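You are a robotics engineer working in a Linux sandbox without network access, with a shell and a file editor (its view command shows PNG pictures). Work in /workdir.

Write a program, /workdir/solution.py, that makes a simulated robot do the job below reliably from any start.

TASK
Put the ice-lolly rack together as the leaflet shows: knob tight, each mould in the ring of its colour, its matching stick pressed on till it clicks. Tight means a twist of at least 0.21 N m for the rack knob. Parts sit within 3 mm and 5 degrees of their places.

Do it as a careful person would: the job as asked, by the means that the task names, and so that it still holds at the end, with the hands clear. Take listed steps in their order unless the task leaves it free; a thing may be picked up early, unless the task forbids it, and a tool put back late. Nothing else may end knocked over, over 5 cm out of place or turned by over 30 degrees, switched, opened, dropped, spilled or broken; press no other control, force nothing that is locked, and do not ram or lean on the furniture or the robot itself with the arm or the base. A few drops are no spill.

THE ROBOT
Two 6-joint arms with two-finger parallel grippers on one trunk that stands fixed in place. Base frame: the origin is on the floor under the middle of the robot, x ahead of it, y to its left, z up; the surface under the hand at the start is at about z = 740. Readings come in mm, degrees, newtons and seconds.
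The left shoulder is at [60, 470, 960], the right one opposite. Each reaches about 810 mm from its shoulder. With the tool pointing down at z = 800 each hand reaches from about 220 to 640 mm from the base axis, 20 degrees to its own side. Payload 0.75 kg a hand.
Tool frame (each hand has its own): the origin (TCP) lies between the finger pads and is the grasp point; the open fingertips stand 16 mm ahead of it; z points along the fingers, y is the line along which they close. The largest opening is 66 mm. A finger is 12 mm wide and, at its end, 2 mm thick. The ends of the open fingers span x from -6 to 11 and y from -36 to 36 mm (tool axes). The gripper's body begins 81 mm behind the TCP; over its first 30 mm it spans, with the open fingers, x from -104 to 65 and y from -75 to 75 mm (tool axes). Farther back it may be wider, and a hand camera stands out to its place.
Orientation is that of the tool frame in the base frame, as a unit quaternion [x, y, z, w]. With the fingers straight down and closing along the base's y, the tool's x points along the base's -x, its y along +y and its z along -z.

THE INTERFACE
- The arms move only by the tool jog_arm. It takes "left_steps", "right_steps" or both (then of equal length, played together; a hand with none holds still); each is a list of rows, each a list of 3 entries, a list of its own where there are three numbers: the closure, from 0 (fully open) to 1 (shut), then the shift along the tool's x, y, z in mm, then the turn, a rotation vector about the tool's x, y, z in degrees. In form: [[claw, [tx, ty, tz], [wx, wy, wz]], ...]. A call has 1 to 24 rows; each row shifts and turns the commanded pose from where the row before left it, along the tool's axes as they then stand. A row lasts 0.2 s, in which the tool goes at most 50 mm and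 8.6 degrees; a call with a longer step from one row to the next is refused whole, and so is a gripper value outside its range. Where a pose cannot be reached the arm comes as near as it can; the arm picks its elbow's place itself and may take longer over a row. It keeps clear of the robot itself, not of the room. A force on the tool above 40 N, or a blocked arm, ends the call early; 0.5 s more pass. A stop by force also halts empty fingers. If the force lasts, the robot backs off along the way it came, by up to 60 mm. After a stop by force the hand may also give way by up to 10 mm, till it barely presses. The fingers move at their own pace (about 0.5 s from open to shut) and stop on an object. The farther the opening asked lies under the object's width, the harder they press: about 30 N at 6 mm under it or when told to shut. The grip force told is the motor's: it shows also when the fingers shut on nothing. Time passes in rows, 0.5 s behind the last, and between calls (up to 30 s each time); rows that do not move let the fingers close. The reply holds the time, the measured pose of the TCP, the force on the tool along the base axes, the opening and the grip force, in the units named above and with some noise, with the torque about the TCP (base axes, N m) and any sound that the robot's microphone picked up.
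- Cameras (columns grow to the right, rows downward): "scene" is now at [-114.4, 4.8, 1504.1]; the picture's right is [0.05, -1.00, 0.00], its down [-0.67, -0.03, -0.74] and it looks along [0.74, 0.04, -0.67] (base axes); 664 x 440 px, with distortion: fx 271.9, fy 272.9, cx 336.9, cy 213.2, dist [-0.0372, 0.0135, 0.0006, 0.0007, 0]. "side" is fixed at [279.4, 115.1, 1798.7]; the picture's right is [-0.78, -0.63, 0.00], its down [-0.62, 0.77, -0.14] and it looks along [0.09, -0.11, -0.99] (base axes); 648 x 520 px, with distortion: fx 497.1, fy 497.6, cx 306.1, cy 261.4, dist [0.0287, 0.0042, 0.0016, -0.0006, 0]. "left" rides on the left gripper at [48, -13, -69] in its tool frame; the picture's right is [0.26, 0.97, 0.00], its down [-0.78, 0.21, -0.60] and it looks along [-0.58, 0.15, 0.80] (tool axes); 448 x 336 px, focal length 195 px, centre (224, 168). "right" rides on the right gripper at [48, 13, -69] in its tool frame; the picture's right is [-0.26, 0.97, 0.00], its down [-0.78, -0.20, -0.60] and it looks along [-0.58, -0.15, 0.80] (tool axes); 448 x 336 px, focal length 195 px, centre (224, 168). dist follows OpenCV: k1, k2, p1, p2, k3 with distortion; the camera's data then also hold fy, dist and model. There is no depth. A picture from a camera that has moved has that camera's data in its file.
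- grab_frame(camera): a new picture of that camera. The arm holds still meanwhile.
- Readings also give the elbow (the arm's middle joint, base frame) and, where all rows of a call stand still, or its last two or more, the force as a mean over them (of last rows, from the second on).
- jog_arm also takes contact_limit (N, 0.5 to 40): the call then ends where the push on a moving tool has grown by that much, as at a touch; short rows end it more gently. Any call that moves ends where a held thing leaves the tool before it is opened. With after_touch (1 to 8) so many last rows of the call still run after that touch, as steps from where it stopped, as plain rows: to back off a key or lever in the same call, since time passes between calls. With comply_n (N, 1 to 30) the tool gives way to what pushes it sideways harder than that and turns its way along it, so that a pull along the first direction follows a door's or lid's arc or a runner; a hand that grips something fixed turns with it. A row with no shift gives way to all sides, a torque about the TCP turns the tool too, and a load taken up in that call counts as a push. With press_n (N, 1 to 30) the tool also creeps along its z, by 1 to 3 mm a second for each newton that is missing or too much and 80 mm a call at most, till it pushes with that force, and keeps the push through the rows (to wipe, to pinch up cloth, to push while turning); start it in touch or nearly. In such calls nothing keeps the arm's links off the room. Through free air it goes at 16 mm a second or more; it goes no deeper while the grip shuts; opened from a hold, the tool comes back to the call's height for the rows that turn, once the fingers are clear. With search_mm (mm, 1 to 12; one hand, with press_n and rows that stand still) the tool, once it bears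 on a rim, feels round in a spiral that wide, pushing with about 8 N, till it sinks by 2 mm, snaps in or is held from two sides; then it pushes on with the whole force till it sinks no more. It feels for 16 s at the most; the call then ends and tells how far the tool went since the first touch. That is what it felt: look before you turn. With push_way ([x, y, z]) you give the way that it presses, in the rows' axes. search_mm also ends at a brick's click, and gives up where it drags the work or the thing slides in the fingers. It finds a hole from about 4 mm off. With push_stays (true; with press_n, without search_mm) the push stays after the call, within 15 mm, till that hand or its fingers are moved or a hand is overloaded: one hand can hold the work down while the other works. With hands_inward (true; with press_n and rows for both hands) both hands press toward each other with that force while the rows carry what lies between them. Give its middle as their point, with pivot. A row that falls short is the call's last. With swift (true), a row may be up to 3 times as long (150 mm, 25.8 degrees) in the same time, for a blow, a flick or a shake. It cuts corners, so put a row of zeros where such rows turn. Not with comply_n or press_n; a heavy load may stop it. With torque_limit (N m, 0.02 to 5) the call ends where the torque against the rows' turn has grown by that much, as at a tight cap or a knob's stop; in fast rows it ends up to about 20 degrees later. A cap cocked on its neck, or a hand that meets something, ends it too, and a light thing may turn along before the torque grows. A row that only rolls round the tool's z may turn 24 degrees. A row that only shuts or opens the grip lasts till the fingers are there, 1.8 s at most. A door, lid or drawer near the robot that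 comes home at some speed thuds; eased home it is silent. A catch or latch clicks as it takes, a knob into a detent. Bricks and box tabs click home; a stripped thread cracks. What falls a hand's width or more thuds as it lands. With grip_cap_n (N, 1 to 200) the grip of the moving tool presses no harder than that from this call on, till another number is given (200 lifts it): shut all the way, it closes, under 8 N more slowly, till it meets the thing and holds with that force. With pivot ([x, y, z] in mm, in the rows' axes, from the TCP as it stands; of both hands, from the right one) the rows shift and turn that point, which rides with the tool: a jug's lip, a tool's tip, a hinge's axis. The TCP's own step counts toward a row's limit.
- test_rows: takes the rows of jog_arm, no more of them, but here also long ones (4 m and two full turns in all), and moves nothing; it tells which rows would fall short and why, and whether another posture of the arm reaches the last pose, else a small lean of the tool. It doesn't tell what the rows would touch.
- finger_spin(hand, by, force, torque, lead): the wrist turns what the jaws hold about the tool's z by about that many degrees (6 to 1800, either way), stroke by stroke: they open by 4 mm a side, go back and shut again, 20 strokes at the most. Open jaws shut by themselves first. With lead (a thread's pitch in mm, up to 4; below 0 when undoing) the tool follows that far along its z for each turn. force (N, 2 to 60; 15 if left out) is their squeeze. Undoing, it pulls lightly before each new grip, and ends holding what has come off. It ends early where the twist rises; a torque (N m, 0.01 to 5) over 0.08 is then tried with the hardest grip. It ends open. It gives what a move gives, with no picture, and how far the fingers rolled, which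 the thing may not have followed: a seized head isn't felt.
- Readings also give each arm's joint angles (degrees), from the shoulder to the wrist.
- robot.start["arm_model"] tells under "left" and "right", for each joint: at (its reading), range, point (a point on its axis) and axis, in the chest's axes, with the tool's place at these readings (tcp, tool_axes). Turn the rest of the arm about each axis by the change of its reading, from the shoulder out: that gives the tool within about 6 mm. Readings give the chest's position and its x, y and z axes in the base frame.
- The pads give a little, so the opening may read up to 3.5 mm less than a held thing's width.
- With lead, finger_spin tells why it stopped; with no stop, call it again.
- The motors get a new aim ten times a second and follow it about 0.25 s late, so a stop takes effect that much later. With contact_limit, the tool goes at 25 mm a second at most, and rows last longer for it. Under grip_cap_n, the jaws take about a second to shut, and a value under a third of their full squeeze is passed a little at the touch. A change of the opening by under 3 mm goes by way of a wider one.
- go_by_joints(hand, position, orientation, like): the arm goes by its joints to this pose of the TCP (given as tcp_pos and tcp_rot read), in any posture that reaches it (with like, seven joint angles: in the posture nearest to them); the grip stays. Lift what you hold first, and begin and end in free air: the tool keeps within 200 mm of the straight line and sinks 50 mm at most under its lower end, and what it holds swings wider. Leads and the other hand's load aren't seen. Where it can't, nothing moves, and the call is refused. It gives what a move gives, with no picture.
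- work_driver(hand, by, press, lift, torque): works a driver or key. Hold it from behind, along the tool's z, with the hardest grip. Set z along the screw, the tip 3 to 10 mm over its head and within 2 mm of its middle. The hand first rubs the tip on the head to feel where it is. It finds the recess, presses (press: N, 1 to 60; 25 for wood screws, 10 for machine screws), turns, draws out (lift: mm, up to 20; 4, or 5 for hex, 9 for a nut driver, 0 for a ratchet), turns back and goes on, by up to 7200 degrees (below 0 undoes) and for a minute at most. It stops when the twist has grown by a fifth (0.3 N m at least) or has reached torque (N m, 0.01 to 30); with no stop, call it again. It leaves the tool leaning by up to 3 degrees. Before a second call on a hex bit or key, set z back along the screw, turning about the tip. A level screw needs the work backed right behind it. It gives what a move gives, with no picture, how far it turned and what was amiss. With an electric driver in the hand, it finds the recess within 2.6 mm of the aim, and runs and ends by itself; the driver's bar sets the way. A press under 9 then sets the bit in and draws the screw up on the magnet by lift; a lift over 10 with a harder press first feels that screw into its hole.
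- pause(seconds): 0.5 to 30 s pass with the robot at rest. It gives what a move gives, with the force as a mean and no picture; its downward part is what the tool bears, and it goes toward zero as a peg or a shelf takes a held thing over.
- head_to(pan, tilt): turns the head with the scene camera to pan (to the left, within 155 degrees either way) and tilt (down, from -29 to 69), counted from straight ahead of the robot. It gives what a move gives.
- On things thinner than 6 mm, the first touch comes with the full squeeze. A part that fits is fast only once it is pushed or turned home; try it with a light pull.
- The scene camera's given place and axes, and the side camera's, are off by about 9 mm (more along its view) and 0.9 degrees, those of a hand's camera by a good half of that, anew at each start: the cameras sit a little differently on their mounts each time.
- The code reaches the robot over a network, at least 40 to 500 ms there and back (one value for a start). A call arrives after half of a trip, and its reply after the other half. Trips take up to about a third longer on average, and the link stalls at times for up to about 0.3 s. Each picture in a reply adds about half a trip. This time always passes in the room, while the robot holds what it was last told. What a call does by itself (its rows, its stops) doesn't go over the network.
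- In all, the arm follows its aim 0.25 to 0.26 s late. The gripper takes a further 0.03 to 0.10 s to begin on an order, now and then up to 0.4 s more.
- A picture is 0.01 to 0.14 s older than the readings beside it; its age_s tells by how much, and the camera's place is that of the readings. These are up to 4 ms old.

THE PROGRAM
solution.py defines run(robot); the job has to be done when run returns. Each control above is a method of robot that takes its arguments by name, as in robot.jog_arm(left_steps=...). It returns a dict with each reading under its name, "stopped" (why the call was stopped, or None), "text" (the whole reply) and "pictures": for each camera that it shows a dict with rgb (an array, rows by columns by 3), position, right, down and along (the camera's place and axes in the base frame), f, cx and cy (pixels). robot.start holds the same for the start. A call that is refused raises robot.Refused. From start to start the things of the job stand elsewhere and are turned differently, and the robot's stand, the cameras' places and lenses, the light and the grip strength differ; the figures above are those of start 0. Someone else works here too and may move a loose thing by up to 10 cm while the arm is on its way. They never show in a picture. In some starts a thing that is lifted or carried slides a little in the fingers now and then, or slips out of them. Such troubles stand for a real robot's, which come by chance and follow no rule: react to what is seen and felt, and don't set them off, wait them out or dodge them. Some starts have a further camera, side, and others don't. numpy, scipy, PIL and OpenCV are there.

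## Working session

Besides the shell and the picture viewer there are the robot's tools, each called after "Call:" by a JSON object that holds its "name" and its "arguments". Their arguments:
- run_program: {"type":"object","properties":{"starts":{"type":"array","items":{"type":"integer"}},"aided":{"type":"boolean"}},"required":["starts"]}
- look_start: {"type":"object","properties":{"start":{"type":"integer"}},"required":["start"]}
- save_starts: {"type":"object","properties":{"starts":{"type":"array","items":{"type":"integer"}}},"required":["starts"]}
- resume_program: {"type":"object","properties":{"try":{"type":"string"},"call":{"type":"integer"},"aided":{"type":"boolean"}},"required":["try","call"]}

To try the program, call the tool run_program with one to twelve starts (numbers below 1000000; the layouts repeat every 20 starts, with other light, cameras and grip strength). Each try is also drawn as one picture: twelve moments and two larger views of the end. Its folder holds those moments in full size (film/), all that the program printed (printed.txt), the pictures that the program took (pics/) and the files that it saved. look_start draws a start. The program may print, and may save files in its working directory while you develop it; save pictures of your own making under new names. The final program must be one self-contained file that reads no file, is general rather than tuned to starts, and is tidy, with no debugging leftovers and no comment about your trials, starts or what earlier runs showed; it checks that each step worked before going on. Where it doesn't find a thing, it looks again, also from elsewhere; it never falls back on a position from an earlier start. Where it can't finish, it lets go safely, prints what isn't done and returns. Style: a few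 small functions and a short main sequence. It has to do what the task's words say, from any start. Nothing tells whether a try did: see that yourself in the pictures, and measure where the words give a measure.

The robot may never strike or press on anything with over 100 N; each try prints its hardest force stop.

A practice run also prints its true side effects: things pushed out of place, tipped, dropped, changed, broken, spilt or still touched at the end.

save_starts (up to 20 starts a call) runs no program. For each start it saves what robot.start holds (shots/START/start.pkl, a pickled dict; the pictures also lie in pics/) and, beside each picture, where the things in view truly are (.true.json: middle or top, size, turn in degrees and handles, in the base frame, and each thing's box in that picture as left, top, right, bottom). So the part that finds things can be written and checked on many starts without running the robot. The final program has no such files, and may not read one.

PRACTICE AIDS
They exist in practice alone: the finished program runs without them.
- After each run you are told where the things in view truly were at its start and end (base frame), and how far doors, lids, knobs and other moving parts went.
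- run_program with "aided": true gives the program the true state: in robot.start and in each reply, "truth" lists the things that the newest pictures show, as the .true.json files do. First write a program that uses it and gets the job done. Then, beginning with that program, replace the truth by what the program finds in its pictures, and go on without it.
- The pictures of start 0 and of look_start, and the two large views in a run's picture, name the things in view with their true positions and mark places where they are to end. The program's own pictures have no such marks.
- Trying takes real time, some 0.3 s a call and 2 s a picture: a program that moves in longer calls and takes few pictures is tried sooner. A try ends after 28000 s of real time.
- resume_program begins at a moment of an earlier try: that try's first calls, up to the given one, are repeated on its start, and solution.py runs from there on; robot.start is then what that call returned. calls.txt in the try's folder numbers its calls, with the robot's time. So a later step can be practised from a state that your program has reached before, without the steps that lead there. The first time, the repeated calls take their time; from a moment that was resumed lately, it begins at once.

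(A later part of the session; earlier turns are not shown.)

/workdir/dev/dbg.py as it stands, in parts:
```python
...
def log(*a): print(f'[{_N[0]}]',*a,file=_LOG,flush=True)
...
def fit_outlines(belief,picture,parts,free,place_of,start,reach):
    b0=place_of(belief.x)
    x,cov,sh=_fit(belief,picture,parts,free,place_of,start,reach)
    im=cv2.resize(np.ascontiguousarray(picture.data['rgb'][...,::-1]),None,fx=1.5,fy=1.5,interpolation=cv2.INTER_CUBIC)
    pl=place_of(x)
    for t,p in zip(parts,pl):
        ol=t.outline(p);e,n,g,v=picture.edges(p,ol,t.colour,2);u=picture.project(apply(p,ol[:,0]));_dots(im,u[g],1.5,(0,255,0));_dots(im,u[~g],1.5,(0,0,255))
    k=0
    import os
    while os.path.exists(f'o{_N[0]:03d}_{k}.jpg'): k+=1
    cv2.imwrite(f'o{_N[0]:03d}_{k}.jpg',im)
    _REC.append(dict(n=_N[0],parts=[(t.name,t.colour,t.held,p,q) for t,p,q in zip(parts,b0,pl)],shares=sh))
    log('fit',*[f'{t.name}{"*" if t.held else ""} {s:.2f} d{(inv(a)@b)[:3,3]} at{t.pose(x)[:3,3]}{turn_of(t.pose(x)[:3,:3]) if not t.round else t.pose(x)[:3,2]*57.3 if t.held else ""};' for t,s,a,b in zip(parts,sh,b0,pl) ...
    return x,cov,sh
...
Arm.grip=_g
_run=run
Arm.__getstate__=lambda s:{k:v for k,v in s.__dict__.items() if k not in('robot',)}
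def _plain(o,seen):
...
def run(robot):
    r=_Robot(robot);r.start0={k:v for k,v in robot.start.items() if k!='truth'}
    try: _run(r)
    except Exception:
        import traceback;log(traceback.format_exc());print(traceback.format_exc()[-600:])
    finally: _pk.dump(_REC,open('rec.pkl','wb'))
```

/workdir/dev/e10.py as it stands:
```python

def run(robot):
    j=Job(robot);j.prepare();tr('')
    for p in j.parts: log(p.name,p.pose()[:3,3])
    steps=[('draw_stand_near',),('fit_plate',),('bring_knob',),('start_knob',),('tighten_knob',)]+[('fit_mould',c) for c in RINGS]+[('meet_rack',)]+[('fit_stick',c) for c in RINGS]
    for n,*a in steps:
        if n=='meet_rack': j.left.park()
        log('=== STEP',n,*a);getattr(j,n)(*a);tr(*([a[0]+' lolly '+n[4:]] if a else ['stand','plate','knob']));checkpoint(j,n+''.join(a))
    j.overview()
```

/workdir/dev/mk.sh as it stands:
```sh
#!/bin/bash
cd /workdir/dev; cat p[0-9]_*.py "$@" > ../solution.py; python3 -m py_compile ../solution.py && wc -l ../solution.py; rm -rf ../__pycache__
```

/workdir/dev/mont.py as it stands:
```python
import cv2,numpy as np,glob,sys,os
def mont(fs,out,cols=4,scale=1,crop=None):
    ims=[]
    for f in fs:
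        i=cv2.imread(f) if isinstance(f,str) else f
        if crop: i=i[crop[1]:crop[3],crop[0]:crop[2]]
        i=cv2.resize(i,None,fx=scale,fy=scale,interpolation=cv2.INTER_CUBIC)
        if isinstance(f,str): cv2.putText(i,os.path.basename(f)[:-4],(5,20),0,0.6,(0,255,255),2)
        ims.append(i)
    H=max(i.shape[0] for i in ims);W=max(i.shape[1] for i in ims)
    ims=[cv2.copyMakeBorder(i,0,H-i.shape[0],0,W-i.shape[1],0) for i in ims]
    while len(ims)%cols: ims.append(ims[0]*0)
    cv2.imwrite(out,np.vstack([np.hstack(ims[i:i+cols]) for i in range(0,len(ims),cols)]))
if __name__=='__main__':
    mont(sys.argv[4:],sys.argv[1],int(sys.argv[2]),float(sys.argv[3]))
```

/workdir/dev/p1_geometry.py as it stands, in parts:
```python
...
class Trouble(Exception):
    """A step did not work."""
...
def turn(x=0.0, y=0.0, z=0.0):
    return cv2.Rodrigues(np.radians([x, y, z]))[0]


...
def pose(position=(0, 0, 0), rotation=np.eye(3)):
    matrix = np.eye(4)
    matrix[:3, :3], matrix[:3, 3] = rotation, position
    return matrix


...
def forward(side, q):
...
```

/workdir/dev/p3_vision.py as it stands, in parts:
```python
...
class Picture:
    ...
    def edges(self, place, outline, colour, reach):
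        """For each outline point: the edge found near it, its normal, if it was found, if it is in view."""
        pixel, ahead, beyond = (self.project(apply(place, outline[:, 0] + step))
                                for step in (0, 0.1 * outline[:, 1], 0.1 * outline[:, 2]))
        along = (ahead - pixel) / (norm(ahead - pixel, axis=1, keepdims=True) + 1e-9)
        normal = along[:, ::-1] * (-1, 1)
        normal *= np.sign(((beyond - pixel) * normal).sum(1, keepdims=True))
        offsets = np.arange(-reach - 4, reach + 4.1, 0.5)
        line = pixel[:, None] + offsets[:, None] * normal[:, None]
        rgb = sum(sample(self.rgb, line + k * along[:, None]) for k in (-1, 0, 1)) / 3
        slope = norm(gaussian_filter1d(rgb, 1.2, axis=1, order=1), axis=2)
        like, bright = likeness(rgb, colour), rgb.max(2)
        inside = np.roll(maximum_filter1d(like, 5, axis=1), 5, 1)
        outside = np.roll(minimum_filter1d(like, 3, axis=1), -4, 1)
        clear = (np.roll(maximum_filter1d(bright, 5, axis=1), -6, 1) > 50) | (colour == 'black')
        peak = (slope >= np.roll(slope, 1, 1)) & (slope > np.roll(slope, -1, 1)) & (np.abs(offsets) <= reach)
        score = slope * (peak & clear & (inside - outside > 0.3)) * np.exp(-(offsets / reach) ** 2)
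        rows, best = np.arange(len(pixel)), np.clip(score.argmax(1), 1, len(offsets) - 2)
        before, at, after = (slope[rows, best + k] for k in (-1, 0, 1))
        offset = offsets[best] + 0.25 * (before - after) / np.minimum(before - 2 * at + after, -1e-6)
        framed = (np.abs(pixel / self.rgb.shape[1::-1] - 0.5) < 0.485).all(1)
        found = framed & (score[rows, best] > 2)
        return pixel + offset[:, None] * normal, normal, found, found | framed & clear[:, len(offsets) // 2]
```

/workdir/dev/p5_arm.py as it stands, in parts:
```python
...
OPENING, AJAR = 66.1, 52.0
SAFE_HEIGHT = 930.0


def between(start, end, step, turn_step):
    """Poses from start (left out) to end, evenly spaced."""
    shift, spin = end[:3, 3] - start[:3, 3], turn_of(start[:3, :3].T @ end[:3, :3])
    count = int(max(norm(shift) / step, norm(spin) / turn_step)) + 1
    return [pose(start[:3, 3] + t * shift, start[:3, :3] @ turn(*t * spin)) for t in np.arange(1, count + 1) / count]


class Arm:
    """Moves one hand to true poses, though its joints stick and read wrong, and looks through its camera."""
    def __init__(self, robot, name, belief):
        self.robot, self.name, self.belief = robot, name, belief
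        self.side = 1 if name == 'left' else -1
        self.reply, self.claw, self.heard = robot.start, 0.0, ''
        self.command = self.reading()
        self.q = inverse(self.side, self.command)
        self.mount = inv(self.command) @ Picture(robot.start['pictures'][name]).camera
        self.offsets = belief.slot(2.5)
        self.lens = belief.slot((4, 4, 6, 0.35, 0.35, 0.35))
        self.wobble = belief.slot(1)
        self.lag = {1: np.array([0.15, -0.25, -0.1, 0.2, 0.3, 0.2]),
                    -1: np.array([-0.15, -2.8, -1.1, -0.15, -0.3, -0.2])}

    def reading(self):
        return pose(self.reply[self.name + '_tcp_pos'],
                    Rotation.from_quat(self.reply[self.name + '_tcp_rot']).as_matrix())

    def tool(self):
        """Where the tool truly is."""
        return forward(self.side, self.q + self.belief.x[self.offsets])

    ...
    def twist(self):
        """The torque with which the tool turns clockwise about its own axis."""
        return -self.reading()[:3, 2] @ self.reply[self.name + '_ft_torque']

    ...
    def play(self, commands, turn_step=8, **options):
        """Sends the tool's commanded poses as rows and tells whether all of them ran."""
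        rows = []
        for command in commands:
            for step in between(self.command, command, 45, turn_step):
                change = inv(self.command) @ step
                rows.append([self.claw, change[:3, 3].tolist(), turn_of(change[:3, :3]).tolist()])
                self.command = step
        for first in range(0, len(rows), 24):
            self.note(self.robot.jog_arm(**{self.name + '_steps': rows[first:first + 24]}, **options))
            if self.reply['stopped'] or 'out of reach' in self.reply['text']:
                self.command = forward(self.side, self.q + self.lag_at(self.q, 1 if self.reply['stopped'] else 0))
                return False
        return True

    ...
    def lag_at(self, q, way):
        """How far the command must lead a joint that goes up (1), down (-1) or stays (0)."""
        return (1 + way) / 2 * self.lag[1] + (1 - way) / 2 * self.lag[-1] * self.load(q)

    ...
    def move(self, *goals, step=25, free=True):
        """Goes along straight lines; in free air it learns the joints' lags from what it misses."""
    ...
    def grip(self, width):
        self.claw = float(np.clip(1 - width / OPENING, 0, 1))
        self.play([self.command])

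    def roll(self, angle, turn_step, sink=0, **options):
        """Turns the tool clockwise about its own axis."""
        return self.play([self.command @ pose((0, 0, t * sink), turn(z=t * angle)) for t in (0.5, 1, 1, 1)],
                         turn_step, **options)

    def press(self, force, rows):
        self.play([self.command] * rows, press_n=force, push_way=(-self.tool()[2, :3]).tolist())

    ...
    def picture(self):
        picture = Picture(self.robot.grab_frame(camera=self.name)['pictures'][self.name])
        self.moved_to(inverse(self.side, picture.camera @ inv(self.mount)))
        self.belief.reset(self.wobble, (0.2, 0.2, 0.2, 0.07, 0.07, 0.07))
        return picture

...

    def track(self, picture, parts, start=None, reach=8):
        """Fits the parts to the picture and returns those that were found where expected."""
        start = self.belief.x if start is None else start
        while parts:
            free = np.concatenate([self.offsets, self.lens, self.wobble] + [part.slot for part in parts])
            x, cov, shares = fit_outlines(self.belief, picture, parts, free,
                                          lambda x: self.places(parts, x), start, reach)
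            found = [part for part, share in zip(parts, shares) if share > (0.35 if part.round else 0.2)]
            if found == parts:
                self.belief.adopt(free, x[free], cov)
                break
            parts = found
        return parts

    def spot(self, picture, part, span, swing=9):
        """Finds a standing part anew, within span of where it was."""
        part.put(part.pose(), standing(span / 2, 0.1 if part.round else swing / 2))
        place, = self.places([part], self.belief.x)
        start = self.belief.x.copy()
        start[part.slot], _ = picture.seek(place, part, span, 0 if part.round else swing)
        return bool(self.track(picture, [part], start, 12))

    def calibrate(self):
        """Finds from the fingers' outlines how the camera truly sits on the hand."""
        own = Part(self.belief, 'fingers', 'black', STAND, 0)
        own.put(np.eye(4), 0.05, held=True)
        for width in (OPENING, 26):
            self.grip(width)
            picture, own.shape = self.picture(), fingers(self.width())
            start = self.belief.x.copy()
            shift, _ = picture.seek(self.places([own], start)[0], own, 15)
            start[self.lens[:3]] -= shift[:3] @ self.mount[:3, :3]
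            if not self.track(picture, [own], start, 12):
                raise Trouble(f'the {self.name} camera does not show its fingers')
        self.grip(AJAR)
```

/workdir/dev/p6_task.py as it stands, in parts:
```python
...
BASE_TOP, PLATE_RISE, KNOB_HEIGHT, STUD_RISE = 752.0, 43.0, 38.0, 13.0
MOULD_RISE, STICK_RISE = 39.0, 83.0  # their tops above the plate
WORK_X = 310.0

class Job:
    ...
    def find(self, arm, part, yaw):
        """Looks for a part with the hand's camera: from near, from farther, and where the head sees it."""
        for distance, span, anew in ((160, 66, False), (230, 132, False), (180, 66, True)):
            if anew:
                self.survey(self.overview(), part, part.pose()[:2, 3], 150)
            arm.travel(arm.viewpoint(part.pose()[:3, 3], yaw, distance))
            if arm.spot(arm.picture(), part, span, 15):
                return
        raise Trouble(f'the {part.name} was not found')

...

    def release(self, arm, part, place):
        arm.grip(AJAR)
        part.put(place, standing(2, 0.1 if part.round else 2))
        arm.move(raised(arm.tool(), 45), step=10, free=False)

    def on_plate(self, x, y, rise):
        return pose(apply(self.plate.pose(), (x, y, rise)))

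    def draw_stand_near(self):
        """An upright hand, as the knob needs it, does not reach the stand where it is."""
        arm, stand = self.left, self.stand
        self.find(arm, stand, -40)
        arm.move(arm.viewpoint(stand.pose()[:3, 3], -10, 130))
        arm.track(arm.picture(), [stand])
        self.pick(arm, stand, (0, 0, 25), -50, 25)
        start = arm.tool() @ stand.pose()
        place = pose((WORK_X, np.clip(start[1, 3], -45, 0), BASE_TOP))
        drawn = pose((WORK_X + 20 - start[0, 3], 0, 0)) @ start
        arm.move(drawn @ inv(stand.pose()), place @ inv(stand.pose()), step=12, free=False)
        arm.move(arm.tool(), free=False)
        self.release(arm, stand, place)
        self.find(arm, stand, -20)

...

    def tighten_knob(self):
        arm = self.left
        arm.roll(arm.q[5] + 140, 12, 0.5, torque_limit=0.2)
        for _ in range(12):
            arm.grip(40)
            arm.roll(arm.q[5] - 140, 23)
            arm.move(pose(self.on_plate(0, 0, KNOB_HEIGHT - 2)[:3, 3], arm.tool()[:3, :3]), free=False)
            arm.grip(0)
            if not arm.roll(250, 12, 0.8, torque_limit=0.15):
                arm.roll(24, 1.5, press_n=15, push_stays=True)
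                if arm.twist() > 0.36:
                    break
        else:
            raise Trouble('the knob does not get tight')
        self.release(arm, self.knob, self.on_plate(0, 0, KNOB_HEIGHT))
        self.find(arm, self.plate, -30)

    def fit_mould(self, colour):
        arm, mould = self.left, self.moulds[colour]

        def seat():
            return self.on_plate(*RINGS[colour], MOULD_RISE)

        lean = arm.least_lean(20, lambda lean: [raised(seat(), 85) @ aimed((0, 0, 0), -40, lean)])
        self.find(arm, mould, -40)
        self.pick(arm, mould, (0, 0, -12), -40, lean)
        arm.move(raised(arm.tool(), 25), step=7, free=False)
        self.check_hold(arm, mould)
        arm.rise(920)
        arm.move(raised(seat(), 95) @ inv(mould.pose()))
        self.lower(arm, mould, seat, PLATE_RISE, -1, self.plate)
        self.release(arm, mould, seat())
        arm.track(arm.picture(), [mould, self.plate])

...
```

```bash
cd /workdir/runs; for s in 0 10 6; do echo "--- $s"; sed -n '/STEP tighten/,/STEP fit_mould/p' 012_start$s/log.txt | grep  "jog_arm" | sed "s/(left hand): the torque[^]]*//" | cut -c1-200 ; done;  sed -n '/STEP tighten/,/STEP fit_mould/p' 012_start10/log.txt | grep "l move" | cut -c1-180; python3 ../dev/mont.py ../v/a.png 2 1 012_start0/o163_0.jpg 012_start0/o167_0.jpg 012_start6/o195_0.jpg 012_start6/o204_0.jpg
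```

```text
--- 0
[104] jog_arm {'torque_limit': 0.2} [] [320.7, -5.2, 833.5] F [-4.2, 8.0, -2.3] T [-0.16, -0.12, 0.04] w 26.3 q6 -139.5 t 143.2
[109] jog_arm {'torque_limit': 0.15} [] [320.9, -3.9, 823.5] F [-10.6, 17.9, 0.5] T [-0.42, -0.27, -0.01] w 23.8 q6 -110.4 t 156.3
[114] jog_arm {'torque_limit': 0.15} [] [325.5, -5.9, 832.1] F [-0.3, -0.1, 0.1] T [-0.01, -0.15, 0.04] w 26.3 q6 -109.8 t 169.1
[119] jog_arm {'torque_limit': 0.15} [] [321.9, -4.6, 829.3] F [-1.6, 2.9, 0.0] T [-0.19, -0.28, 0.03] w 26.3 q6 -109.7 t 184.8
[124] jog_arm {'torque_limit': 0.15} [] [327.1, -5.8, 830.3] F [-2.8, 9.9, 0.5] T [-0.19, -0.01, 0.08] w 26.3 q6 -110.0 t 196.8
[129] jog_arm {'torque_limit': 0.15} [] [323.6, -5.3, 836.3] F [6.8, -12.7, -0.2] T [0.17, -0.07, 0.06] w 26.3 q6 -110.1 t 210.9
[134] jog_arm {'torque_limit': 0.15} [] [325.4, -4.5, 830.9] F [-1.3, 3.7, 3.7] T [-0.18, -0.1, 0.03] w 26.3 q6 -109.7 t 222.9
[139] jog_arm {'torque_limit': 0.15} [] [324.9, -5.8, 833.5] F [-2.4, 4.6, 2.9] T [-0.25, 0.02, 0.04] w 26.3 q6 -109.5 t 237.8
[144] jog_arm {'torque_limit': 0.15} [] [322.5, -4.9, 831.7] F [0.5, -2.8, -0.1] T [-0.25, -0.2, -0.01] w 26.3 q6 -109.5 t 253.4
[149] jog_arm {'torque_limit': 0.15} ['stopped in row 18 ] [324.2, -5.0, 832.6] F [-2.2, 6.6, -3.4] T [-0.24, -0.08, -0.04] w 26.3 q6 -50.0 t 266.4
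[150] jog_arm {'press_n': 15, 'push_stays': True} [] [322.6, -6.4, 832.1] F [-12.3, 17.9, 13.9] T [-0.23, 0.15, 0.34] w 26.3 q6 -72.2 t 270.8
[155] jog_arm {'torque_limit': 0.15} ['stopped in row 2 ] [326.5, -7.9, 823.6] F [1.4, -1.1, -0.4] T [-0.11, -0.22, -0.4] w 26.3 q6 136.2 t 278.2
[156] jog_arm {'press_n': 15, 'push_stays': True} [] [323.2, -11.4, 822.9] F [-8.6, 9.8, 20.6] T [0.37, 0.52, 0.47] w 24.9 q6 115.9 t 282.9
--- 10
[112] jog_arm {'torque_limit': 0.2} [] [314.7, -46.6, 834.7] F [-11.8, 22.7, -1.0] T [-0.18, -0.29, 0.04] w 26.5 q6 -139.8 t 146.3
[117] jog_arm {'torque_limit': 0.15} [] [315.4, -46.9, 831.7] F [5.1, -9.0, 5.0] T [-0.15, -0.17, 0.05] w 24.8 q6 -110.0 t 159.2
[122] jog_arm {'torque_limit': 0.15} [] [310.9, -46.3, 828.6] F [-4.5, 6.6, 1.7] T [-0.12, -0.18, 0.03] w 24.4 q6 -109.8 t 171.9
[127] jog_arm {'torque_limit': 0.15} [] [313.9, -47.0, 833.6] F [0.6, 0.1, 6.9] T [0.39, 0.06, 0.08] w 26.2 q6 -110.2 t 184.4
[132] jog_arm {'torque_limit': 0.15} [] [313.5, -47.4, 833.8] F [-14.2, 27.2, 0.3] T [-0.13, -0.31, 0.05] w 26.2 q6 -109.8 t 196.4
[137] jog_arm {'torque_limit': 0.15} [] [315.3, -48.5, 845.1] F [7.2, -13.6, -5.2] T [0.17, 0.22, 0.04] w 26.2 q6 -110.0 t 208.9
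[142] jog_arm {'torque_limit': 0.15} [] [313.8, -45.2, 831.2] F [12.9, -23.5, 8.5] T [0.63, 0.14, 0.06] w 26.2 q6 -108.9 t 221.2
[147] jog_arm {'torque_limit': 0.15} [] [315.8, -47.3, 836.5] F [11.1, -21.9, 8.5] T [0.32, 0.15, 0.03] w 26.2 q6 -110.1 t 234.7
[152] jog_arm {'torque_limit': 0.15} [] [314.6, -47.6, 836.2] F [-8.3, 15.5, 0.0] T [-0.12, -0.09, 0.07] w 26.2 q6 -109.8 t 247.6
[157] jog_arm {'torque_limit': 0.15} ['stopped in row 11 ] [314.7, -45.7, 840.9] F [7.1, -13.8, 4.4] T [0.02, 0.38, -0.25] w 25.5 q6 27.6 t 258.1
[158] jog_arm {'press_n': 15, 'push_stays': True} [] [316.3, -48.0, 840.2] F [3.2, -3.6, 19.3] T [0.29, 0.21, 0.23] w 25.5 q6 5.8 t 262.7
[163] jog_arm {'torque_limit': 0.15} ['stopped in row 3 ] [315.1, -48.9, 814.6] F [-1.3, 1.8, 0.6] T [-0.12, -0.11, -0.27] w 22.3 q6 136.1 t 269.0
[164] jog_arm {'press_n': 15, 'push_stays': True} [] [314.1, -52.2, 811.8] F [-3.2, 3.3, 17.7] T [0.14, -0.03, 0.4] w 21.6 q6 114.9 t 273.4
--- 6
[138] jog_arm {'torque_limit': 0.2} [] [308.8, 1.8, 835.9] F [-3.6, 8.1, -5.5] T [-0.19, -0.13, 0.04] w 26.3 q6 -139.7 t 174.9
[143] jog_arm {'torque_limit': 0.15} [] [309.1, 2.1, 829.8] F [4.1, -9.6, 8.5] T [0.27, 0.08, 0.04] w 24.7 q6 -110.0 t 188.4
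[148] jog_arm {'torque_limit': 0.15} [] [312.0, 1.3, 833.5] F [-7.2, 14.9, -0.9] T [-0.35, -0.25, 0.04] w 26.5 q6 -110.0 t 204.1
[153] jog_arm {'torque_limit': 0.15} [] [309.8, 1.6, 840.5] F [0.1, -0.9, -2.0] T [-0.13, 0.08, 0.08] w 26.3 q6 -110.1 t 216.9
[158] jog_arm {'torque_limit': 0.15} [] [312.4, 3.0, 833.8] F [-2.6, 5.7, 3.9] T [-0.56, -0.33, 0.0] w 26.3 q6 -109.6 t 230.8
[163] jog_arm {'torque_limit': 0.15} [] [312.5, 0.8, 834.8] F [3.6, -4.5, 5.1] T [-0.11, -0.05, 0.03] w 26.3 q6 -109.6 t 246.3
[168] jog_arm {'torque_limit': 0.15} [] [307.9, 2.0, 835.0] F [1.6, -3.1, -0.4] T [-0.22, -0.15, 0.02] w 26.3 q6 -108.9 t 259.2
[173] jog_arm {'torque_limit': 0.15} [] [317.8, 0.9, 836.9] F [-1.8, 6.9, 0.1] T [-0.55, -0.42, 0.02] w 26.0 q6 -110.0 t 274.7
[178] jog_arm {'torque_limit': 0.15} [] [311.0, 1.5, 844.8] F [2.7, -3.8, -0.8] T [-0.04, -0.09, 0.03] w 25.2 q6 -108.9 t 287.6
[183] jog_arm {'torque_limit': 0.15} ['stopped in row 11 ] [308.8, 1.5, 837.4] F [1.7, -1.6, 0.9] T [0.07, 0.1, -0.27] w 26.0 q6 37.9 t 297.4
[184] jog_arm {'press_n': 15, 'push_stays': True} [] [311.6, -0.8, 837.0] F [-2.2, 5.3, 16.4] T [-0.01, 0.29, 0.42] w 26.0 q6 17.0 t 302.1
[115] l move [317.5 -47.2 831.1] err [-0.1  1.  -0.5] [ 0.  -0.  -0.1] e [-0.03, 0.16, -1.88, 0.02, 0.72, 0.12] F [-13.3, 26.1, -0.5] w 40.5 t 152.8
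[120] l move [317.5 -47.2 831.1] err [-0.3  1.8 -3.2] [0.3 0.  0. ] e [-0.03, 0.03, -2.15, 0.09, 0.88, 0.03] F [-11.6, 23.1, -1.5] w 39.8 t 165.1
[125] l move [317.5 -47.2 831.1] err [-0.5  0.   1.3] [-0.1 -0.1  0.2] e [-0.11, 0.19, -1.59, 0.04, 0.52, -0.22] F [-14.0, 27.2, -0.3] w 40.2 t 177.6
[130] l move [317.5 -47.2 831.1] err [0.1 0.6 1.6] [ 0.  -0.   0.3] e [-0.03, 0.13, -1.43, 0.02, 0.3, -0.22] F [-13.7, 27.8, -0.9] w 40.2 t 190.1
[135] l move [317.5 -47.2 831.1] err [0.  0.6 5.8] [0.1 0.1 0.3] e [-0.02, -3.02, 0.28, -0.01, -0.83, -0.27] F [2.9, -6.6, -6.4] w 40.2 t 202.6
[140] l move [317.5 -47.2 831.1] err [-0.8  2.2 -1.3] [0.4 0.4 0.3] e [0.01, -0.05, -0.73, -0.1, -0.08, -0.19] F [-5.6, 12.2, 0.5] w 40.2 t 214.5
[145] l move [317.5 -47.2 831.1] err [0.  0.  4.8] [-0.1 -0.1  0.4] e [-0.06, 0.22, -0.98, 0.04, -0.12, -0.35] F [-13.0, 27.2, -1.1] w 40.2 t 227.5
[150] l move [317.5 -47.2 831.1] err [ 0.8 -0.1  4.4] [ 0.  -0.   0.4] e [0.01, -0.25, -0.15, 0.01, -0.7, -0.34] F [-13.3, 27.6, -1.0] w 40.2 t 240.8
[155] l move [317.5 -47.2 831.1] err [-0.   0.8  7.4] [0.3 0.1 0.3] e [-0.03, -3.41, 1.28, 0.06, -1.71, -0.21] F [-2.3, 2.7, -7.2] w 40.2 t 253.5
[161] l move [317.5 -47.2 831.1] err [  2.6  -0.7 -18.1] [-1.  -0.6  1.1] e [0.31, -1.63, -4.82, 0.01, 5.05, -0.83] F [1.5, -2.8, -4.5] w 39.6 t 267.0
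[166] l move [317.4 -55.2 854.8] err [ 2.7 -1.3 -8.1] [-1.5 -1.3  1. ] e [-0.07, -1.66, -5.94, 0.58, 5.42, -1.1] F [-1.1, 0.9, -7.7] w 51.8 t 276.1
[167] l move [313.1 -42.3 930. ] err [ 2.4 -0.4 -5.5] [-2.1 -1.5  1. ] e [-0.02, -0.34, -7.65, 0.49, 6.49, -1.18] F [0.7, -2.9, -5.9] w 51.8 t 278.3
```

View /workdir/v/a.png

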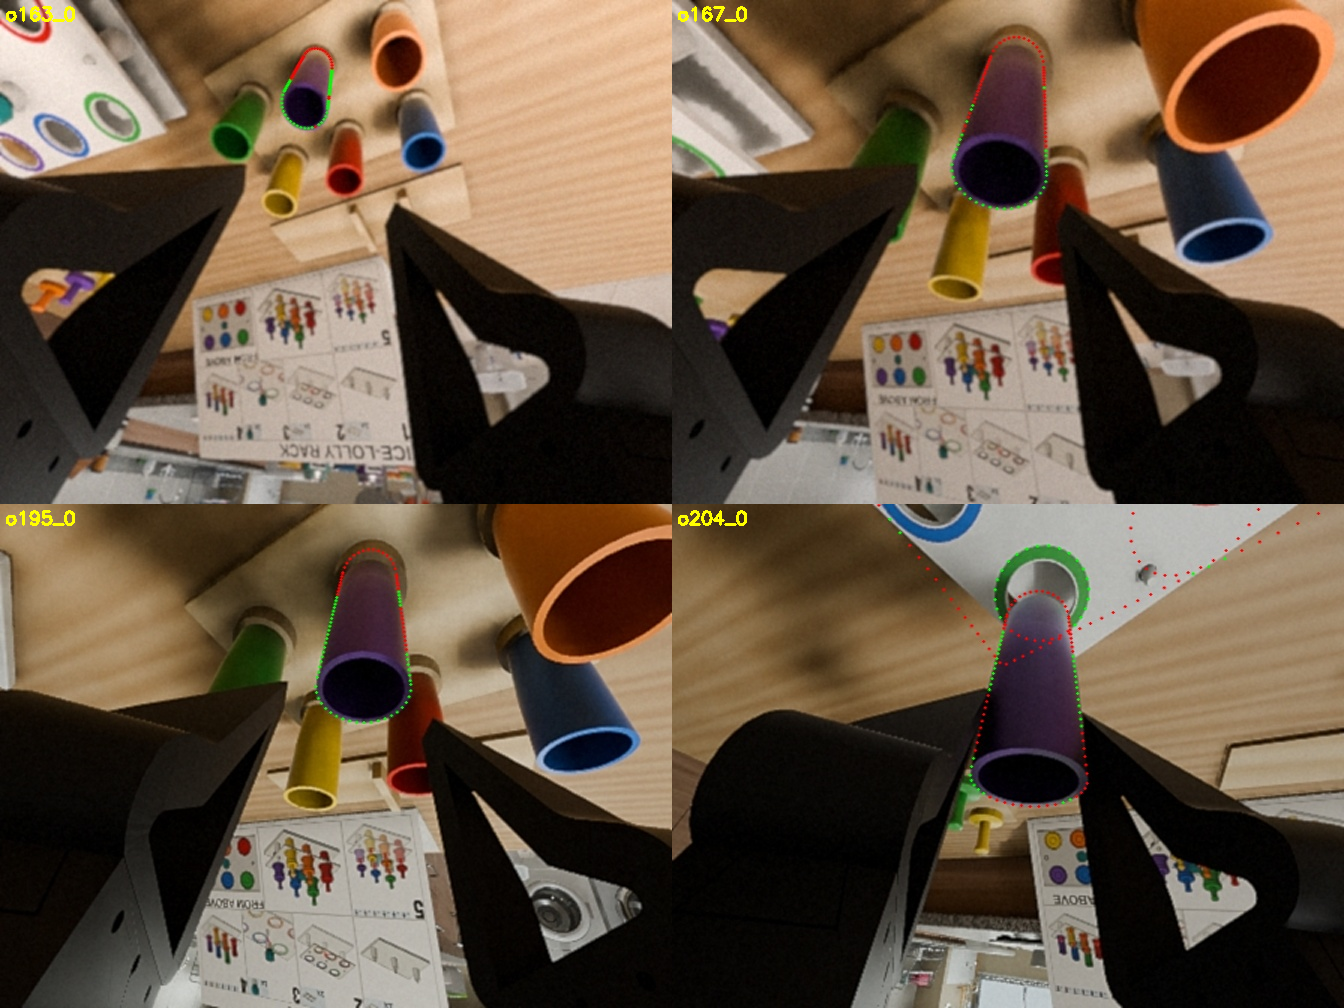

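```bash
cd /workdir/dev; python3 - <<'E'
s=open('p5_arm.py').read()
s=s.replace("SAFE_HEIGHT = 930.0\n","SAFE_HEIGHT = 930.0\nSTIFFNESS = np.array([3.2, 2.2, 3.0, 0.6, 1.0, 0.4])  # N m for each degree that a joint lags\n")
s=s.replace("""                self.command = forward(self.side, self.q + self.lag_at(self.q, 1 if self.reply['stopped'] else 0))
""","""                self.command = self.reading()
""")
a=s.index("    def roll(");b=s.index("    def press(")
s=s[:a]+'''    def roll(self, angle, turn_step, **options):
        """Turns the tool clockwise about its own axis."""
        return self.play([self.command @ pose(rotation=turn(z=t * angle)) for t in (0.5, 1, 1, 1)],
                         turn_step, **options)

    def bear_down(self, force):
        """Stays where it is and leads the soft joints so far that the tool pushes down with about this force."""
        drops = [forward(self.side, self.q)[2, 3] - forward(self.side, self.q + unit)[2, 3] for unit in np.eye(6)]
        torque = force * np.degrees(drops) / 1000
        lead = self.lag_at(self.q, np.clip(torque, -1, 1)) + torque / STIFFNESS
        self.play(between(self.command, forward(self.side, self.q + lead), 12, 3))

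'''+s[b:]
s=s.replace("def track(self, picture, parts, start=None, reach=8):","def track(self, picture, parts, start=None, reach=8, least=0.22):")
s=s.replace("if share > (0.35 if part.round else 0.2)]","if share > least]")
s=s.replace("return bool(self.track(picture, [part], start, 12))","return bool(self.track(picture, [part], start, 12, 0.33 if part.round else 0.5))")
s=s.replace("if not self.track(picture, [own], start, 12):","if not self.track(picture, [own], start, 12, 0.4):")
open('p5_arm.py','w').write(s)

s=open('p3_vision.py').read()
s=s.replace("inside = np.roll(maximum_filter1d(like, 5, axis=1), 5, 1)","inside = np.roll(maximum_filter1d(like, 9, axis=1), 7, 1)")
s=s.replace("offsets = np.arange(-reach - 4, reach + 4.1, 0.5)","offsets = np.arange(-reach - 6, reach + 6.1, 0.5)")
open('p3_vision.py','w').write(s)

s=open('p6_task.py').read()
s=s.replace("WORK_X = 310.0","WORK_PLACE = pose((300, -25, BASE_TOP))")
s=s.replace("""        place = pose((WORK_X, np.clip(start[1, 3], -45, 0), BASE_TOP))
        drawn = pose((WORK_X + 20 - start[0, 3], 0, 0)) @ start
        arm.move(drawn @ inv(stand.pose()), place @ inv(stand.pose()), step=12, free=False)
        arm.move(arm.tool(), free=False)
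        self.release(arm, stand, place)
""","""        drawn = pose((WORK_PLACE[0, 3] - start[0, 3], 0, 0)) @ start
        arm.move(drawn @ inv(stand.pose()), WORK_PLACE @ inv(stand.pose()), step=12, free=False)
        self.release(arm, stand, WORK_PLACE)
""")
s=s.replace("""    def release(self, arm, part, place):
        arm.grip(AJAR)
""","""    def release(self, arm, part, place):
        arm.bear_down(0)
        arm.grip(AJAR)
""")
a=s.index("    def tighten_knob(");b=s.index("    def fit_mould(")
s=s[:a]+'''    def twist_tight(self):
        """Turns the seated knob on in small steps and tells whether the twist got high enough."""
        arm, twists = self.left, [0]
        arm.bear_down(16)
        while len(twists) < 8 and arm.q[5] > -160 and min(twists[-2:]) < TIGHT:
            arm.roll(9, 1.6)
            twists.append(arm.twist())
        return min(twists[-2:]) >= TIGHT

    def tighten_knob(self):
        """Pushes down while it turns, or the stand would turn along."""
        arm = self.left
        for _ in range(14):
            arm.bear_down(10)
            if not arm.roll(arm.q[5] + 110, 12, torque_limit=0.12) and self.twist_tight():
                break
            arm.bear_down(0)
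            arm.grip(40)
            arm.roll(arm.q[5] - 140, 23)
            grasp = self.on_plate(0, 0, KNOB_HEIGHT)
            if norm(arm.tool()[:3, 3] - grasp[:3, 3]) > 7:
                arm.move(pose(grasp[:3, 3], arm.tool()[:3, :3]), step=4, free=False)
                arm.bear_down(0)
            arm.grip(0)
        else:
            raise Trouble('the knob does not get tight')
        self.release(arm, self.knob, self.on_plate(0, 0, KNOB_HEIGHT))
        self.find(arm, self.plate, -30)

'''+s[b:]
s=s.replace("WORK_PLACE = ","TIGHT = 0.36  # N m as read, which includes the wrist's friction\nWORK_PLACE = ",1)
s=s.replace("if arm.spot(arm.picture(), part, span, 15):","if arm.spot(arm.picture(), part, span, 24):")
open('p6_task.py','w').write(s)

s=open('dbg.py').read()
s=s.replace("    _REC.append(dict(n=_N[0],","    cv2.imwrite(f'r{_N[0]:03d}.png',np.ascontiguousarray(picture.data['rgb'][...,::-1]))\n    _REC.append(dict(n=_N[0],k=k,data={a:b for a,b in picture.data.items() if a!='rgb'},")
s=s.replace("_run=run\n","""_tw=Arm.twist
def _t(s):
    v=_tw(s);log('twist',round(v,2),'F',s.reply[s.name+'_wrist_force'],s.q[5].round(1));return v
Arm.twist=_t
_bd=Arm.bear_down
def _b(s,f):
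    _bd(s,f);log('bear',f,s.tool()[:3,3],'F',s.reply[s.name+'_wrist_force'])
Arm.bear_down=_b
_run=run
""")
s=s.replace("print(traceback.format_exc()[-600:])","print(traceback.format_exc()[-120:])")
open('dbg.py','w').write(s)
E
./mk.sh e10.py dbg.py; df -h /workdir | tail -1
```

```text
864 ../solution.py
/dev/vda        252G  1.9G   80G   3% /
```

Call:
{"name": "run_program", "arguments": {"starts": [0,10,6], "aided": true}}

```text
start 0: the program ran to its end; ended at 100 s after 75 calls; force stops 0; side effects: none; picture: runs/013_start0/film.png
truly, at the start (base frame, mm): lolly stand middle [490.0, -4.0, 774.0], turned -91.0 degrees; lolly rack plate middle [627.0, 230.0, 770.0], turned -90.0 degrees; red lolly mould middle [497.0, 230.0, 789.0], turned 180.0 degrees; orange lolly mould middle [427.0, 300.0, 789.0], turned 180.0 degrees; yellow lolly mould middle [497.0, 160.0, 789.0], turned 180.0 degrees; green lolly mould middle [427.0, 160.0, 789.0], turned 180.0 degrees; blue lolly mould middle [497.0, 300.0, 789.0], turned 180.0 degrees; purple lolly mould middle [427.0, 230.0, 789.0], turned 180.0 degrees; rack knob middle [627.0, 85.0, 767.0], turned 180.0 degrees; red lolly stick middle [446.0, -303.0, 807.0], turned 177.0 degrees; orange lolly stick middle [516.0, -307.0, 807.0], turned 177.0 degrees; yellow lolly stick middle [522.0, -167.0, 807.0], turned 177.0 degrees; green lolly stick middle [452.0, -163.0, 807.0], turned 177.0 degrees; blue lolly stick middle [449.0, -233.0, 807.0], turned 177.0 degrees; purple lolly stick middle [519.0, -237.0, 807.0], turned 177.0 degrees; mould board middle [462.0, 230.0, 750.0], turned -90.0 degrees
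truly, at the end (base frame, mm): lolly stand middle [304.0, -18.0, 774.0], turned -92.0 degrees; lolly rack plate middle [304.0, -19.0, 792.0], turned -91.0 degrees; red lolly mould middle [497.0, 230.0, 789.0], turned 180.0 degrees; orange lolly mould middle [427.0, 300.0, 789.0], turned 180.0 degrees; yellow lolly mould middle [497.0, 160.0, 789.0], turned 180.0 degrees; green lolly mould middle [427.0, 160.0, 789.0], turned 180.0 degrees; blue lolly mould middle [497.0, 300.0, 789.0], turned 180.0 degrees; purple lolly mould middle [427.0, 230.0, 789.0], turned 180.0 degrees; rack knob middle [618.0, 151.0, 767.0], turned 177.0 degrees; red lolly stick middle [446.0, -303.0, 807.0], turned 177.0 degrees; orange lolly stick middle [516.0, -307.0, 807.0], turned 177.0 degrees; yellow lolly stick middle [522.0, -167.0, 807.0], turned 177.0 degrees; green lolly stick middle [452.0, -163.0, 807.0], turned 177.0 degrees; blue lolly stick middle [449.0, -233.0, 807.0], turned 177.0 degrees; purple lolly stick middle [519.0, -237.0, 807.0], turned 177.0 degrees; plate rest middle [627.0, 200.0, 754.0], turned -90.0 degrees
590, in pick
    raise Trouble(f'the {part.name} is not where it was')
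<run_path>.Trouble: the knob is not where it was

start 10: the program ran to its end; ended at 627 s after 467 calls; force stops 4, the hardest at 41 N; side effects: none; picture: runs/013_start10/film.png
truly, at the start (base frame, mm): lolly stand middle [469.0, -62.0, 774.0], turned -93.0 degrees; lolly rack plate middle [627.0, 180.0, 770.0], turned -90.0 degrees; red lolly mould middle [483.0, 188.0, 789.0], turned -174.0 degrees; orange lolly mould middle [406.0, 249.0, 789.0], turned -174.0 degrees; yellow lolly mould middle [491.0, 118.0, 789.0], turned -174.0 degrees; green lolly mould middle [422.0, 110.0, 789.0], turned -174.0 degrees; blue lolly mould middle [476.0, 257.0, 789.0], turned -174.0 degrees; purple lolly mould middle [414.0, 180.0, 789.0], turned -174.0 degrees; rack knob middle [627.0, 35.0, 767.0], turned 180.0 degrees; red lolly stick middle [474.0, -386.0, 807.0], turned -170.0 degrees; orange lolly stick middle [542.0, -373.0, 807.0], turned -170.0 degrees; yellow lolly stick middle [517.0, -235.0, 807.0], turned -170.0 degrees; green lolly stick middle [449.0, -248.0, 807.0], turned -170.0 degrees; blue lolly stick middle [461.0, -317.0, 807.0], turned -170.0 degrees; purple lolly stick middle [530.0, -304.0, 807.0], turned -170.0 degrees; stick block middle [496.0, -311.0, 774.0], turned -80.0 degrees
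truly, at the end (base frame, mm): lolly stand middle [327.0, -39.0, 774.0], turned -85.0 degrees; lolly rack plate middle [327.0, -39.0, 794.0], turned -85.0 degrees; red lolly mould middle [280.0, 24.0, 793.0], turned -160.0 degrees; orange lolly mould middle [285.0, -42.0, 793.0], turned -161.0 degrees; yellow lolly mould middle [290.0, -109.0, 794.0], turned -160.0 degrees; green lolly mould middle [365.0, 33.0, 795.0], turned -159.0 degrees; blue lolly mould middle [371.0, -35.0, 794.0], turned -158.0 degrees; purple lolly mould middle [373.0, -99.0, 795.0], turned -157.0 degrees; rack knob middle [327.0, -39.0, 817.0], turned -48.0 degrees; red lolly stick middle [474.0, -386.0, 807.0], turned -170.0 degrees; orange lolly stick middle [542.0, -373.0, 807.0], turned -170.0 degrees; yellow lolly stick middle [517.0, -235.0, 807.0], turned -170.0 degrees; green lolly stick middle [372.0, 43.0, 826.0], turned -159.0 degrees; blue lolly stick middle [390.0, -25.0, 826.0], turned -158.0 degrees; purple lolly stick middle [374.0, -89.0, 827.0], turned -154.0 degrees; stick block middle [496.0, -311.0, 774.0], turned -80.0 degrees
ine 579, in find
    raise Trouble(f'the {part.name} was not found')
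<run_path>.Trouble: the yellow stick was not found

start 6: the program ran to its end; ended at 717 s after 521 calls; force stops 2, the hardest at 56 N; side effects: none; picture: runs/013_start6/film.png
truly, at the start (base frame, mm): lolly stand middle [527.0, 22.0, 774.0], turned -88.0 degrees; lolly rack plate middle [671.0, 265.0, 770.0], turned -92.0 degrees; red lolly mould middle [537.0, 290.0, 789.0], turned -175.0 degrees; orange lolly mould middle [461.0, 354.0, 789.0], turned -175.0 degrees; yellow lolly mould middle [542.0, 220.0, 789.0], turned -175.0 degrees; green lolly mould middle [472.0, 214.0, 789.0], turned -175.0 degrees; blue lolly mould middle [531.0, 359.0, 789.0], turned -175.0 degrees; purple lolly mould middle [467.0, 284.0, 789.0], turned -175.0 degrees; rack knob middle [667.0, 120.0, 767.0], turned 178.0 degrees; red lolly stick middle [498.0, -283.0, 807.0], turned 171.0 degrees; orange lolly stick middle [567.0, -294.0, 807.0], turned 171.0 degrees; yellow lolly stick middle [588.0, -155.0, 807.0], turned 171.0 degrees; green lolly stick middle [519.0, -145.0, 807.0], turned 171.0 degrees; blue lolly stick middle [508.0, -214.0, 807.0], turned 171.0 degrees; purple lolly stick middle [578.0, -225.0, 807.0], turned 171.0 degrees; stick block middle [543.0, -219.0, 774.0], turned -99.0 degrees
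truly, at the end (base frame, mm): lolly stand middle [300.0, -29.0, 774.0], turned -88.0 degrees; lolly rack plate middle [300.0, -29.0, 792.0], turned -88.0 degrees; red lolly mould middle [256.0, 36.0, 793.0], turned -157.0 degrees; orange lolly mould middle [258.0, -32.0, 793.0], turned -162.0 degrees; yellow lolly mould middle [260.0, -96.0, 793.0], turned -165.0 degrees; green lolly mould middle [341.0, 37.0, 793.0], turned -160.0 degrees; blue lolly mould middle [342.0, -29.0, 795.0], turned 171.0 degrees; purple lolly mould middle [345.0, -94.0, 793.0], turned -163.0 degrees; rack knob middle [300.0, -29.0, 814.0], turned 155.0 degrees; red lolly stick middle [498.0, -283.0, 807.0], turned 171.0 degrees; orange lolly stick middle [567.0, -294.0, 807.0], turned 171.0 degrees; yellow lolly stick middle [588.0, -155.0, 807.0], turned 171.0 degrees; green lolly stick middle [341.0, 37.0, 826.0], turned -175.0 degrees; blue lolly stick middle [336.0, -29.0, 828.0], turned -180.0 degrees; purple lolly stick middle [345.0, -94.0, 827.0], turned -171.0 degrees; stick block middle [543.0, -219.0, 774.0], turned -99.0 degrees
ine 579, in find
    raise Trouble(f'the {part.name} was not found')
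<run_path>.Trouble: the yellow stick was not found
```

```bash
cd /workdir/runs; sed -n '/STEP bring_knob/,/Traceback/p' 013_start0/log.txt | cut -c1-200; for s in 10 6; do echo "--- $s"; sed -n '/STEP tighten/,/STEP fit_mould/p' 013_start$s/log.txt | grep  "jog_arm\|twist\|bear 1" | sed "s/(left hand): the torque[^]]*//" | cut -c1-220 ; done
```

```text
[70] === STEP bring_knob
[71] l move [264.2   6.3 930. ] err [-1.  -1.1  0.6] [-0.1  0.4 -0.4] e [-0.04, -2.82, -0.44, -0.15, -0.08, 0.3] F [-1.0, 1.0, -7.5] w 51.8 t 94.8
[72] go_by_joints {'hand': 'left'} [] [591.5, 136.8, 942.0] F [-22.1, 12.4, -3.1] T [0.24, 0.2, 0.0] w 51.8 q6 -22.4 t 96.7
[73] fit knob 0.62 d[  4.9 -18.6  -1.1] at[631.4  71.3 786. ];
[74] l move [631.4  71.3 849. ] err [0.9 0.6 0.2] [-0.1 -0.1 -0.1] e [0.23, -0.58, -0.52, 0.05, -0.5, 0.14] F [-22.0, 14.4, 1.9] w 51.8 t 99.5
[75] fit knob 0.00 d[0. 0. 0.] at[631.4  71.3 786. ];
[75] Traceback (most recent call last):
--- 10
[116] bear 10 [303.5 -29.5 833.1] F [-1.2, 3.0, 19.2]
[117] jog_arm {'torque_limit': 0.12} [] [300.7, -30.3, 834.0] F [-0.9, 1.9, 18.7] T [-0.32, -0.17, 0.08] w 26.5 q6 -109.6 t 145.4
[122] bear 10 [304.4 -29.2 833.5] F [8.5, -19.0, 25.9]
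[123] jog_arm {'torque_limit': 0.12} [] [302.9, -28.3, 833.2] F [-2.9, 9.3, 17.5] T [-0.43, -0.09, 0.11] w 26.5 q6 -109.3 t 161.2
[128] bear 10 [306.4 -28.2 832.1] F [3.0, -4.5, 22.5]
[129] jog_arm {'torque_limit': 0.12} [] [304.1, -26.8, 829.5] F [4.1, -7.6, 20.7] T [0.1, -0.02, 0.04] w 24.6 q6 -109.4 t 179.5
[136] bear 10 [305.4 -30.8 832.2] F [7.8, -17.7, 25.3]
[137] jog_arm {'torque_limit': 0.12} [] [308.9, -25.8, 829.6] F [-3.1, 15.0, 16.7] T [-0.48, -0.05, 0.06] w 24.8 q6 -109.2 t 199.7
[144] bear 10 [306.  -30.9 834.5] F [6.5, -16.0, 25.1]
[145] jog_arm {'torque_limit': 0.12} [] [309.9, -26.5, 831.6] F [8.0, -7.1, 19.3] T [-0.15, 0.03, 0.1] w 25.5 q6 -109.4 t 219.3
[152] bear 10 [306.2 -30.4 833.3] F [6.5, -14.6, 24.5]
[153] jog_arm {'torque_limit': 0.12} [] [310.2, -25.7, 828.8] F [5.1, -1.3, 17.2] T [-0.2, 0.1, 0.08] w 25.3 q6 -109.5 t 238.7
[160] bear 10 [305.9 -31.3 837.7] F [8.1, -20.1, 26.3]
[161] jog_arm {'torque_limit': 0.12} ['stops so far: 1, the hardest at 40 N', 'stopped in row 8 (left hand): the force on the tool passed its limit at 40 N (the readings are from after the stop); the commanded pose is no
[162] jog_arm {} ['stops so far: 1, the hardest at 40 N'] [281.3, -21.8, 808.7] F [-2.0, -0.8, 9.0] T [0.03, 0.01, -0.04] w 0.0 q6 69.7 t 254.5
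[162] bear 16 [284.8 -21.3 807.2] F [-2.0, -0.8, 9.0]
[163] jog_arm {} ['stops so far: 1, the hardest at 40 N'] [281.7, -21.3, 808.2] F [-2.9, 2.2, 11.6] T [0.04, -0.13, 0.0] w 0.0 q6 61.1 t 256.7
[163] twist 0.02 F [-2.9, 2.2, 11.6] 61.1
[164] jog_arm {} ['stops so far: 1, the hardest at 40 N'] [281.6, -20.8, 808.3] F [-2.6, -0.7, 14.1] T [-0.41, -0.55, 0.09] w 0.0 q6 52.4 t 258.9
[164] twist 0.19 F [-2.6, -0.7, 14.1] 52.4
[165] jog_arm {} ['stops so far: 1, the hardest at 40 N'] [279.7, -19.3, 806.0] F [-6.2, 7.1, 10.7] T [-0.47, -0.45, 0.12] w 0.0 q6 43.8 t 261.0
[165] twist 0.21 F [-6.2, 7.1, 10.7] 43.7
[166] jog_arm {} ['stops so far: 1, the hardest at 40 N'] [278.3, -18.3, 805.7] F [-8.9, 11.9, 10.6] T [-0.5, -0.46, 0.28] w 0.0 q6 35.1 t 263.2
[166] twist 0.37 F [-8.9, 11.9, 10.6] 35.1
[167] jog_arm {} ['stops so far: 1, the hardest at 40 N'] [277.4, -19.0, 805.9] F [-2.6, -7.1, 17.0] T [-0.26, -0.57, 0.53] w 0.0 q6 27.2 t 265.4
[167] twist 0.62 F [-2.6, -7.1, 17.0] 27.2
[168] jog_arm {} ['stops so far: 1, the hardest at 40 N'] [280.6, -21.8, 815.3] F [-2.4, 2.1, -7.8] T [-0.3, -0.03, -0.02] w 0.0 q6 27.5 t 266.7
[169] jog_arm {} ['stops so far: 1, the hardest at 40 N'] [281.7, -22.8, 817.8] F [3.7, -13.8, -5.1] T [0.22, 0.11, 0.0] w 51.8 q6 27.7 t 267.7
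[170] jog_arm {} ['stops so far: 1, the hardest at 40 N'] [286.8, -26.8, 887.4] F [-0.4, 2.7, -7.8] T [-0.26, -0.11, 0.01] w 51.8 q6 27.3 t 269.4
[171] jog_arm {} ['stops so far: 1, the hardest at 40 N'] [289.3, -28.6, 959.0] F [-2.8, 5.0, -7.8] T [-0.31, -0.01, -0.02] w 51.8 q6 26.5 t 271.0
--- 6
[116] bear 10 [305.9 -24.9 834.6] F [-0.1, 0.4, 26.5]
[117] jog_arm {'torque_limit': 0.12} [] [299.6, -22.0, 835.5] F [6.3, -13.3, 29.3] T [0.38, -0.03, 0.02] w 26.3 q6 -110.0 t 153.0
[122] bear 10 [305.2 -26.7 836.9] F [-5.1, 12.0, 21.8]
[123] jog_arm {'torque_limit': 0.12} [] [303.0, -21.7, 836.8] F [3.5, -4.1, 25.5] T [0.16, 0.08, 0.05] w 26.3 q6 -109.7 t 169.8
[128] bear 10 [307.4 -25.8 836.9] F [-5.6, 11.5, 21.5]
[129] jog_arm {'torque_limit': 0.12} [] [303.6, -22.4, 836.8] F [5.8, -9.3, 24.7] T [0.12, 0.11, 0.1] w 26.3 q6 -109.5 t 187.2
[134] bear 10 [308.5 -25.6 836.8] F [8.9, -17.0, 30.0]
[135] jog_arm {'torque_limit': 0.12} [] [303.6, -22.7, 836.8] F [1.6, -1.3, 23.6] T [-0.06, -0.18, 0.02] w 26.3 q6 -110.2 t 202.1
[140] bear 10 [308.2 -26.4 836.5] F [0.0, -1.5, 25.1]
[141] jog_arm {'torque_limit': 0.12} [] [304.3, -22.6, 836.8] F [-0.2, 2.1, 22.3] T [-0.13, -0.35, 0.0] w 26.3 q6 -110.1 t 215.9
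[146] bear 10 [309.1 -26.5 837. ] F [-1.0, 3.3, 23.8]
[147] jog_arm {'torque_limit': 0.12} [] [304.8, -23.1, 837.2] F [3.0, -5.2, 25.2] T [0.08, -0.01, 0.05] w 26.3 q6 -109.5 t 229.7
[152] bear 10 [309.7 -26.4 836.7] F [2.8, -3.5, 26.0]
[153] jog_arm {'torque_limit': 0.12} [] [305.1, -23.3, 836.9] F [3.9, -5.9, 24.5] T [0.02, 0.1, 0.08] w 26.0 q6 -109.8 t 243.8
[158] bear 10 [310.  -26.7 836.1] F [-6.0, 11.3, 20.9]
[159] jog_arm {'torque_limit': 0.12} [] [306.1, -23.0, 836.1] F [9.5, -16.1, 29.4] T [0.35, 0.09, 0.04] w 26.3 q6 -109.7 t 258.4
[164] bear 10 [310.8 -27.1 836.3] F [-8.7, 17.8, 20.7]
[165] jog_arm {'torque_limit': 0.12} [] [306.8, -23.6, 836.5] F [6.5, -12.3, 27.5] T [0.27, 0.09, 0.05] w 26.0 q6 -109.7 t 272.4
[172] bear 10 [308.4 -26.7 836.3] F [-1.6, 2.7, 24.4]
[173] jog_arm {'torque_limit': 0.12} ['stopped in row 7 ] [301.7, -23.2, 837.2] F [0.5, -2.4, 0.3] T [0.36, 0.01, -0.22] w 26.0 q6 81.0 t 285.0
[174] bear 16 [307.2 -25.7 835.6] F [10.4, -18.4, 30.7]
[175] twist 0.28 F [4.6, -8.1, 29.6] 74.7
[176] twist 0.37 F [3.0, -5.6, 28.5] 66.0
[177] twist 0.49 F [1.7, -3.9, 27.8] 57.1
```

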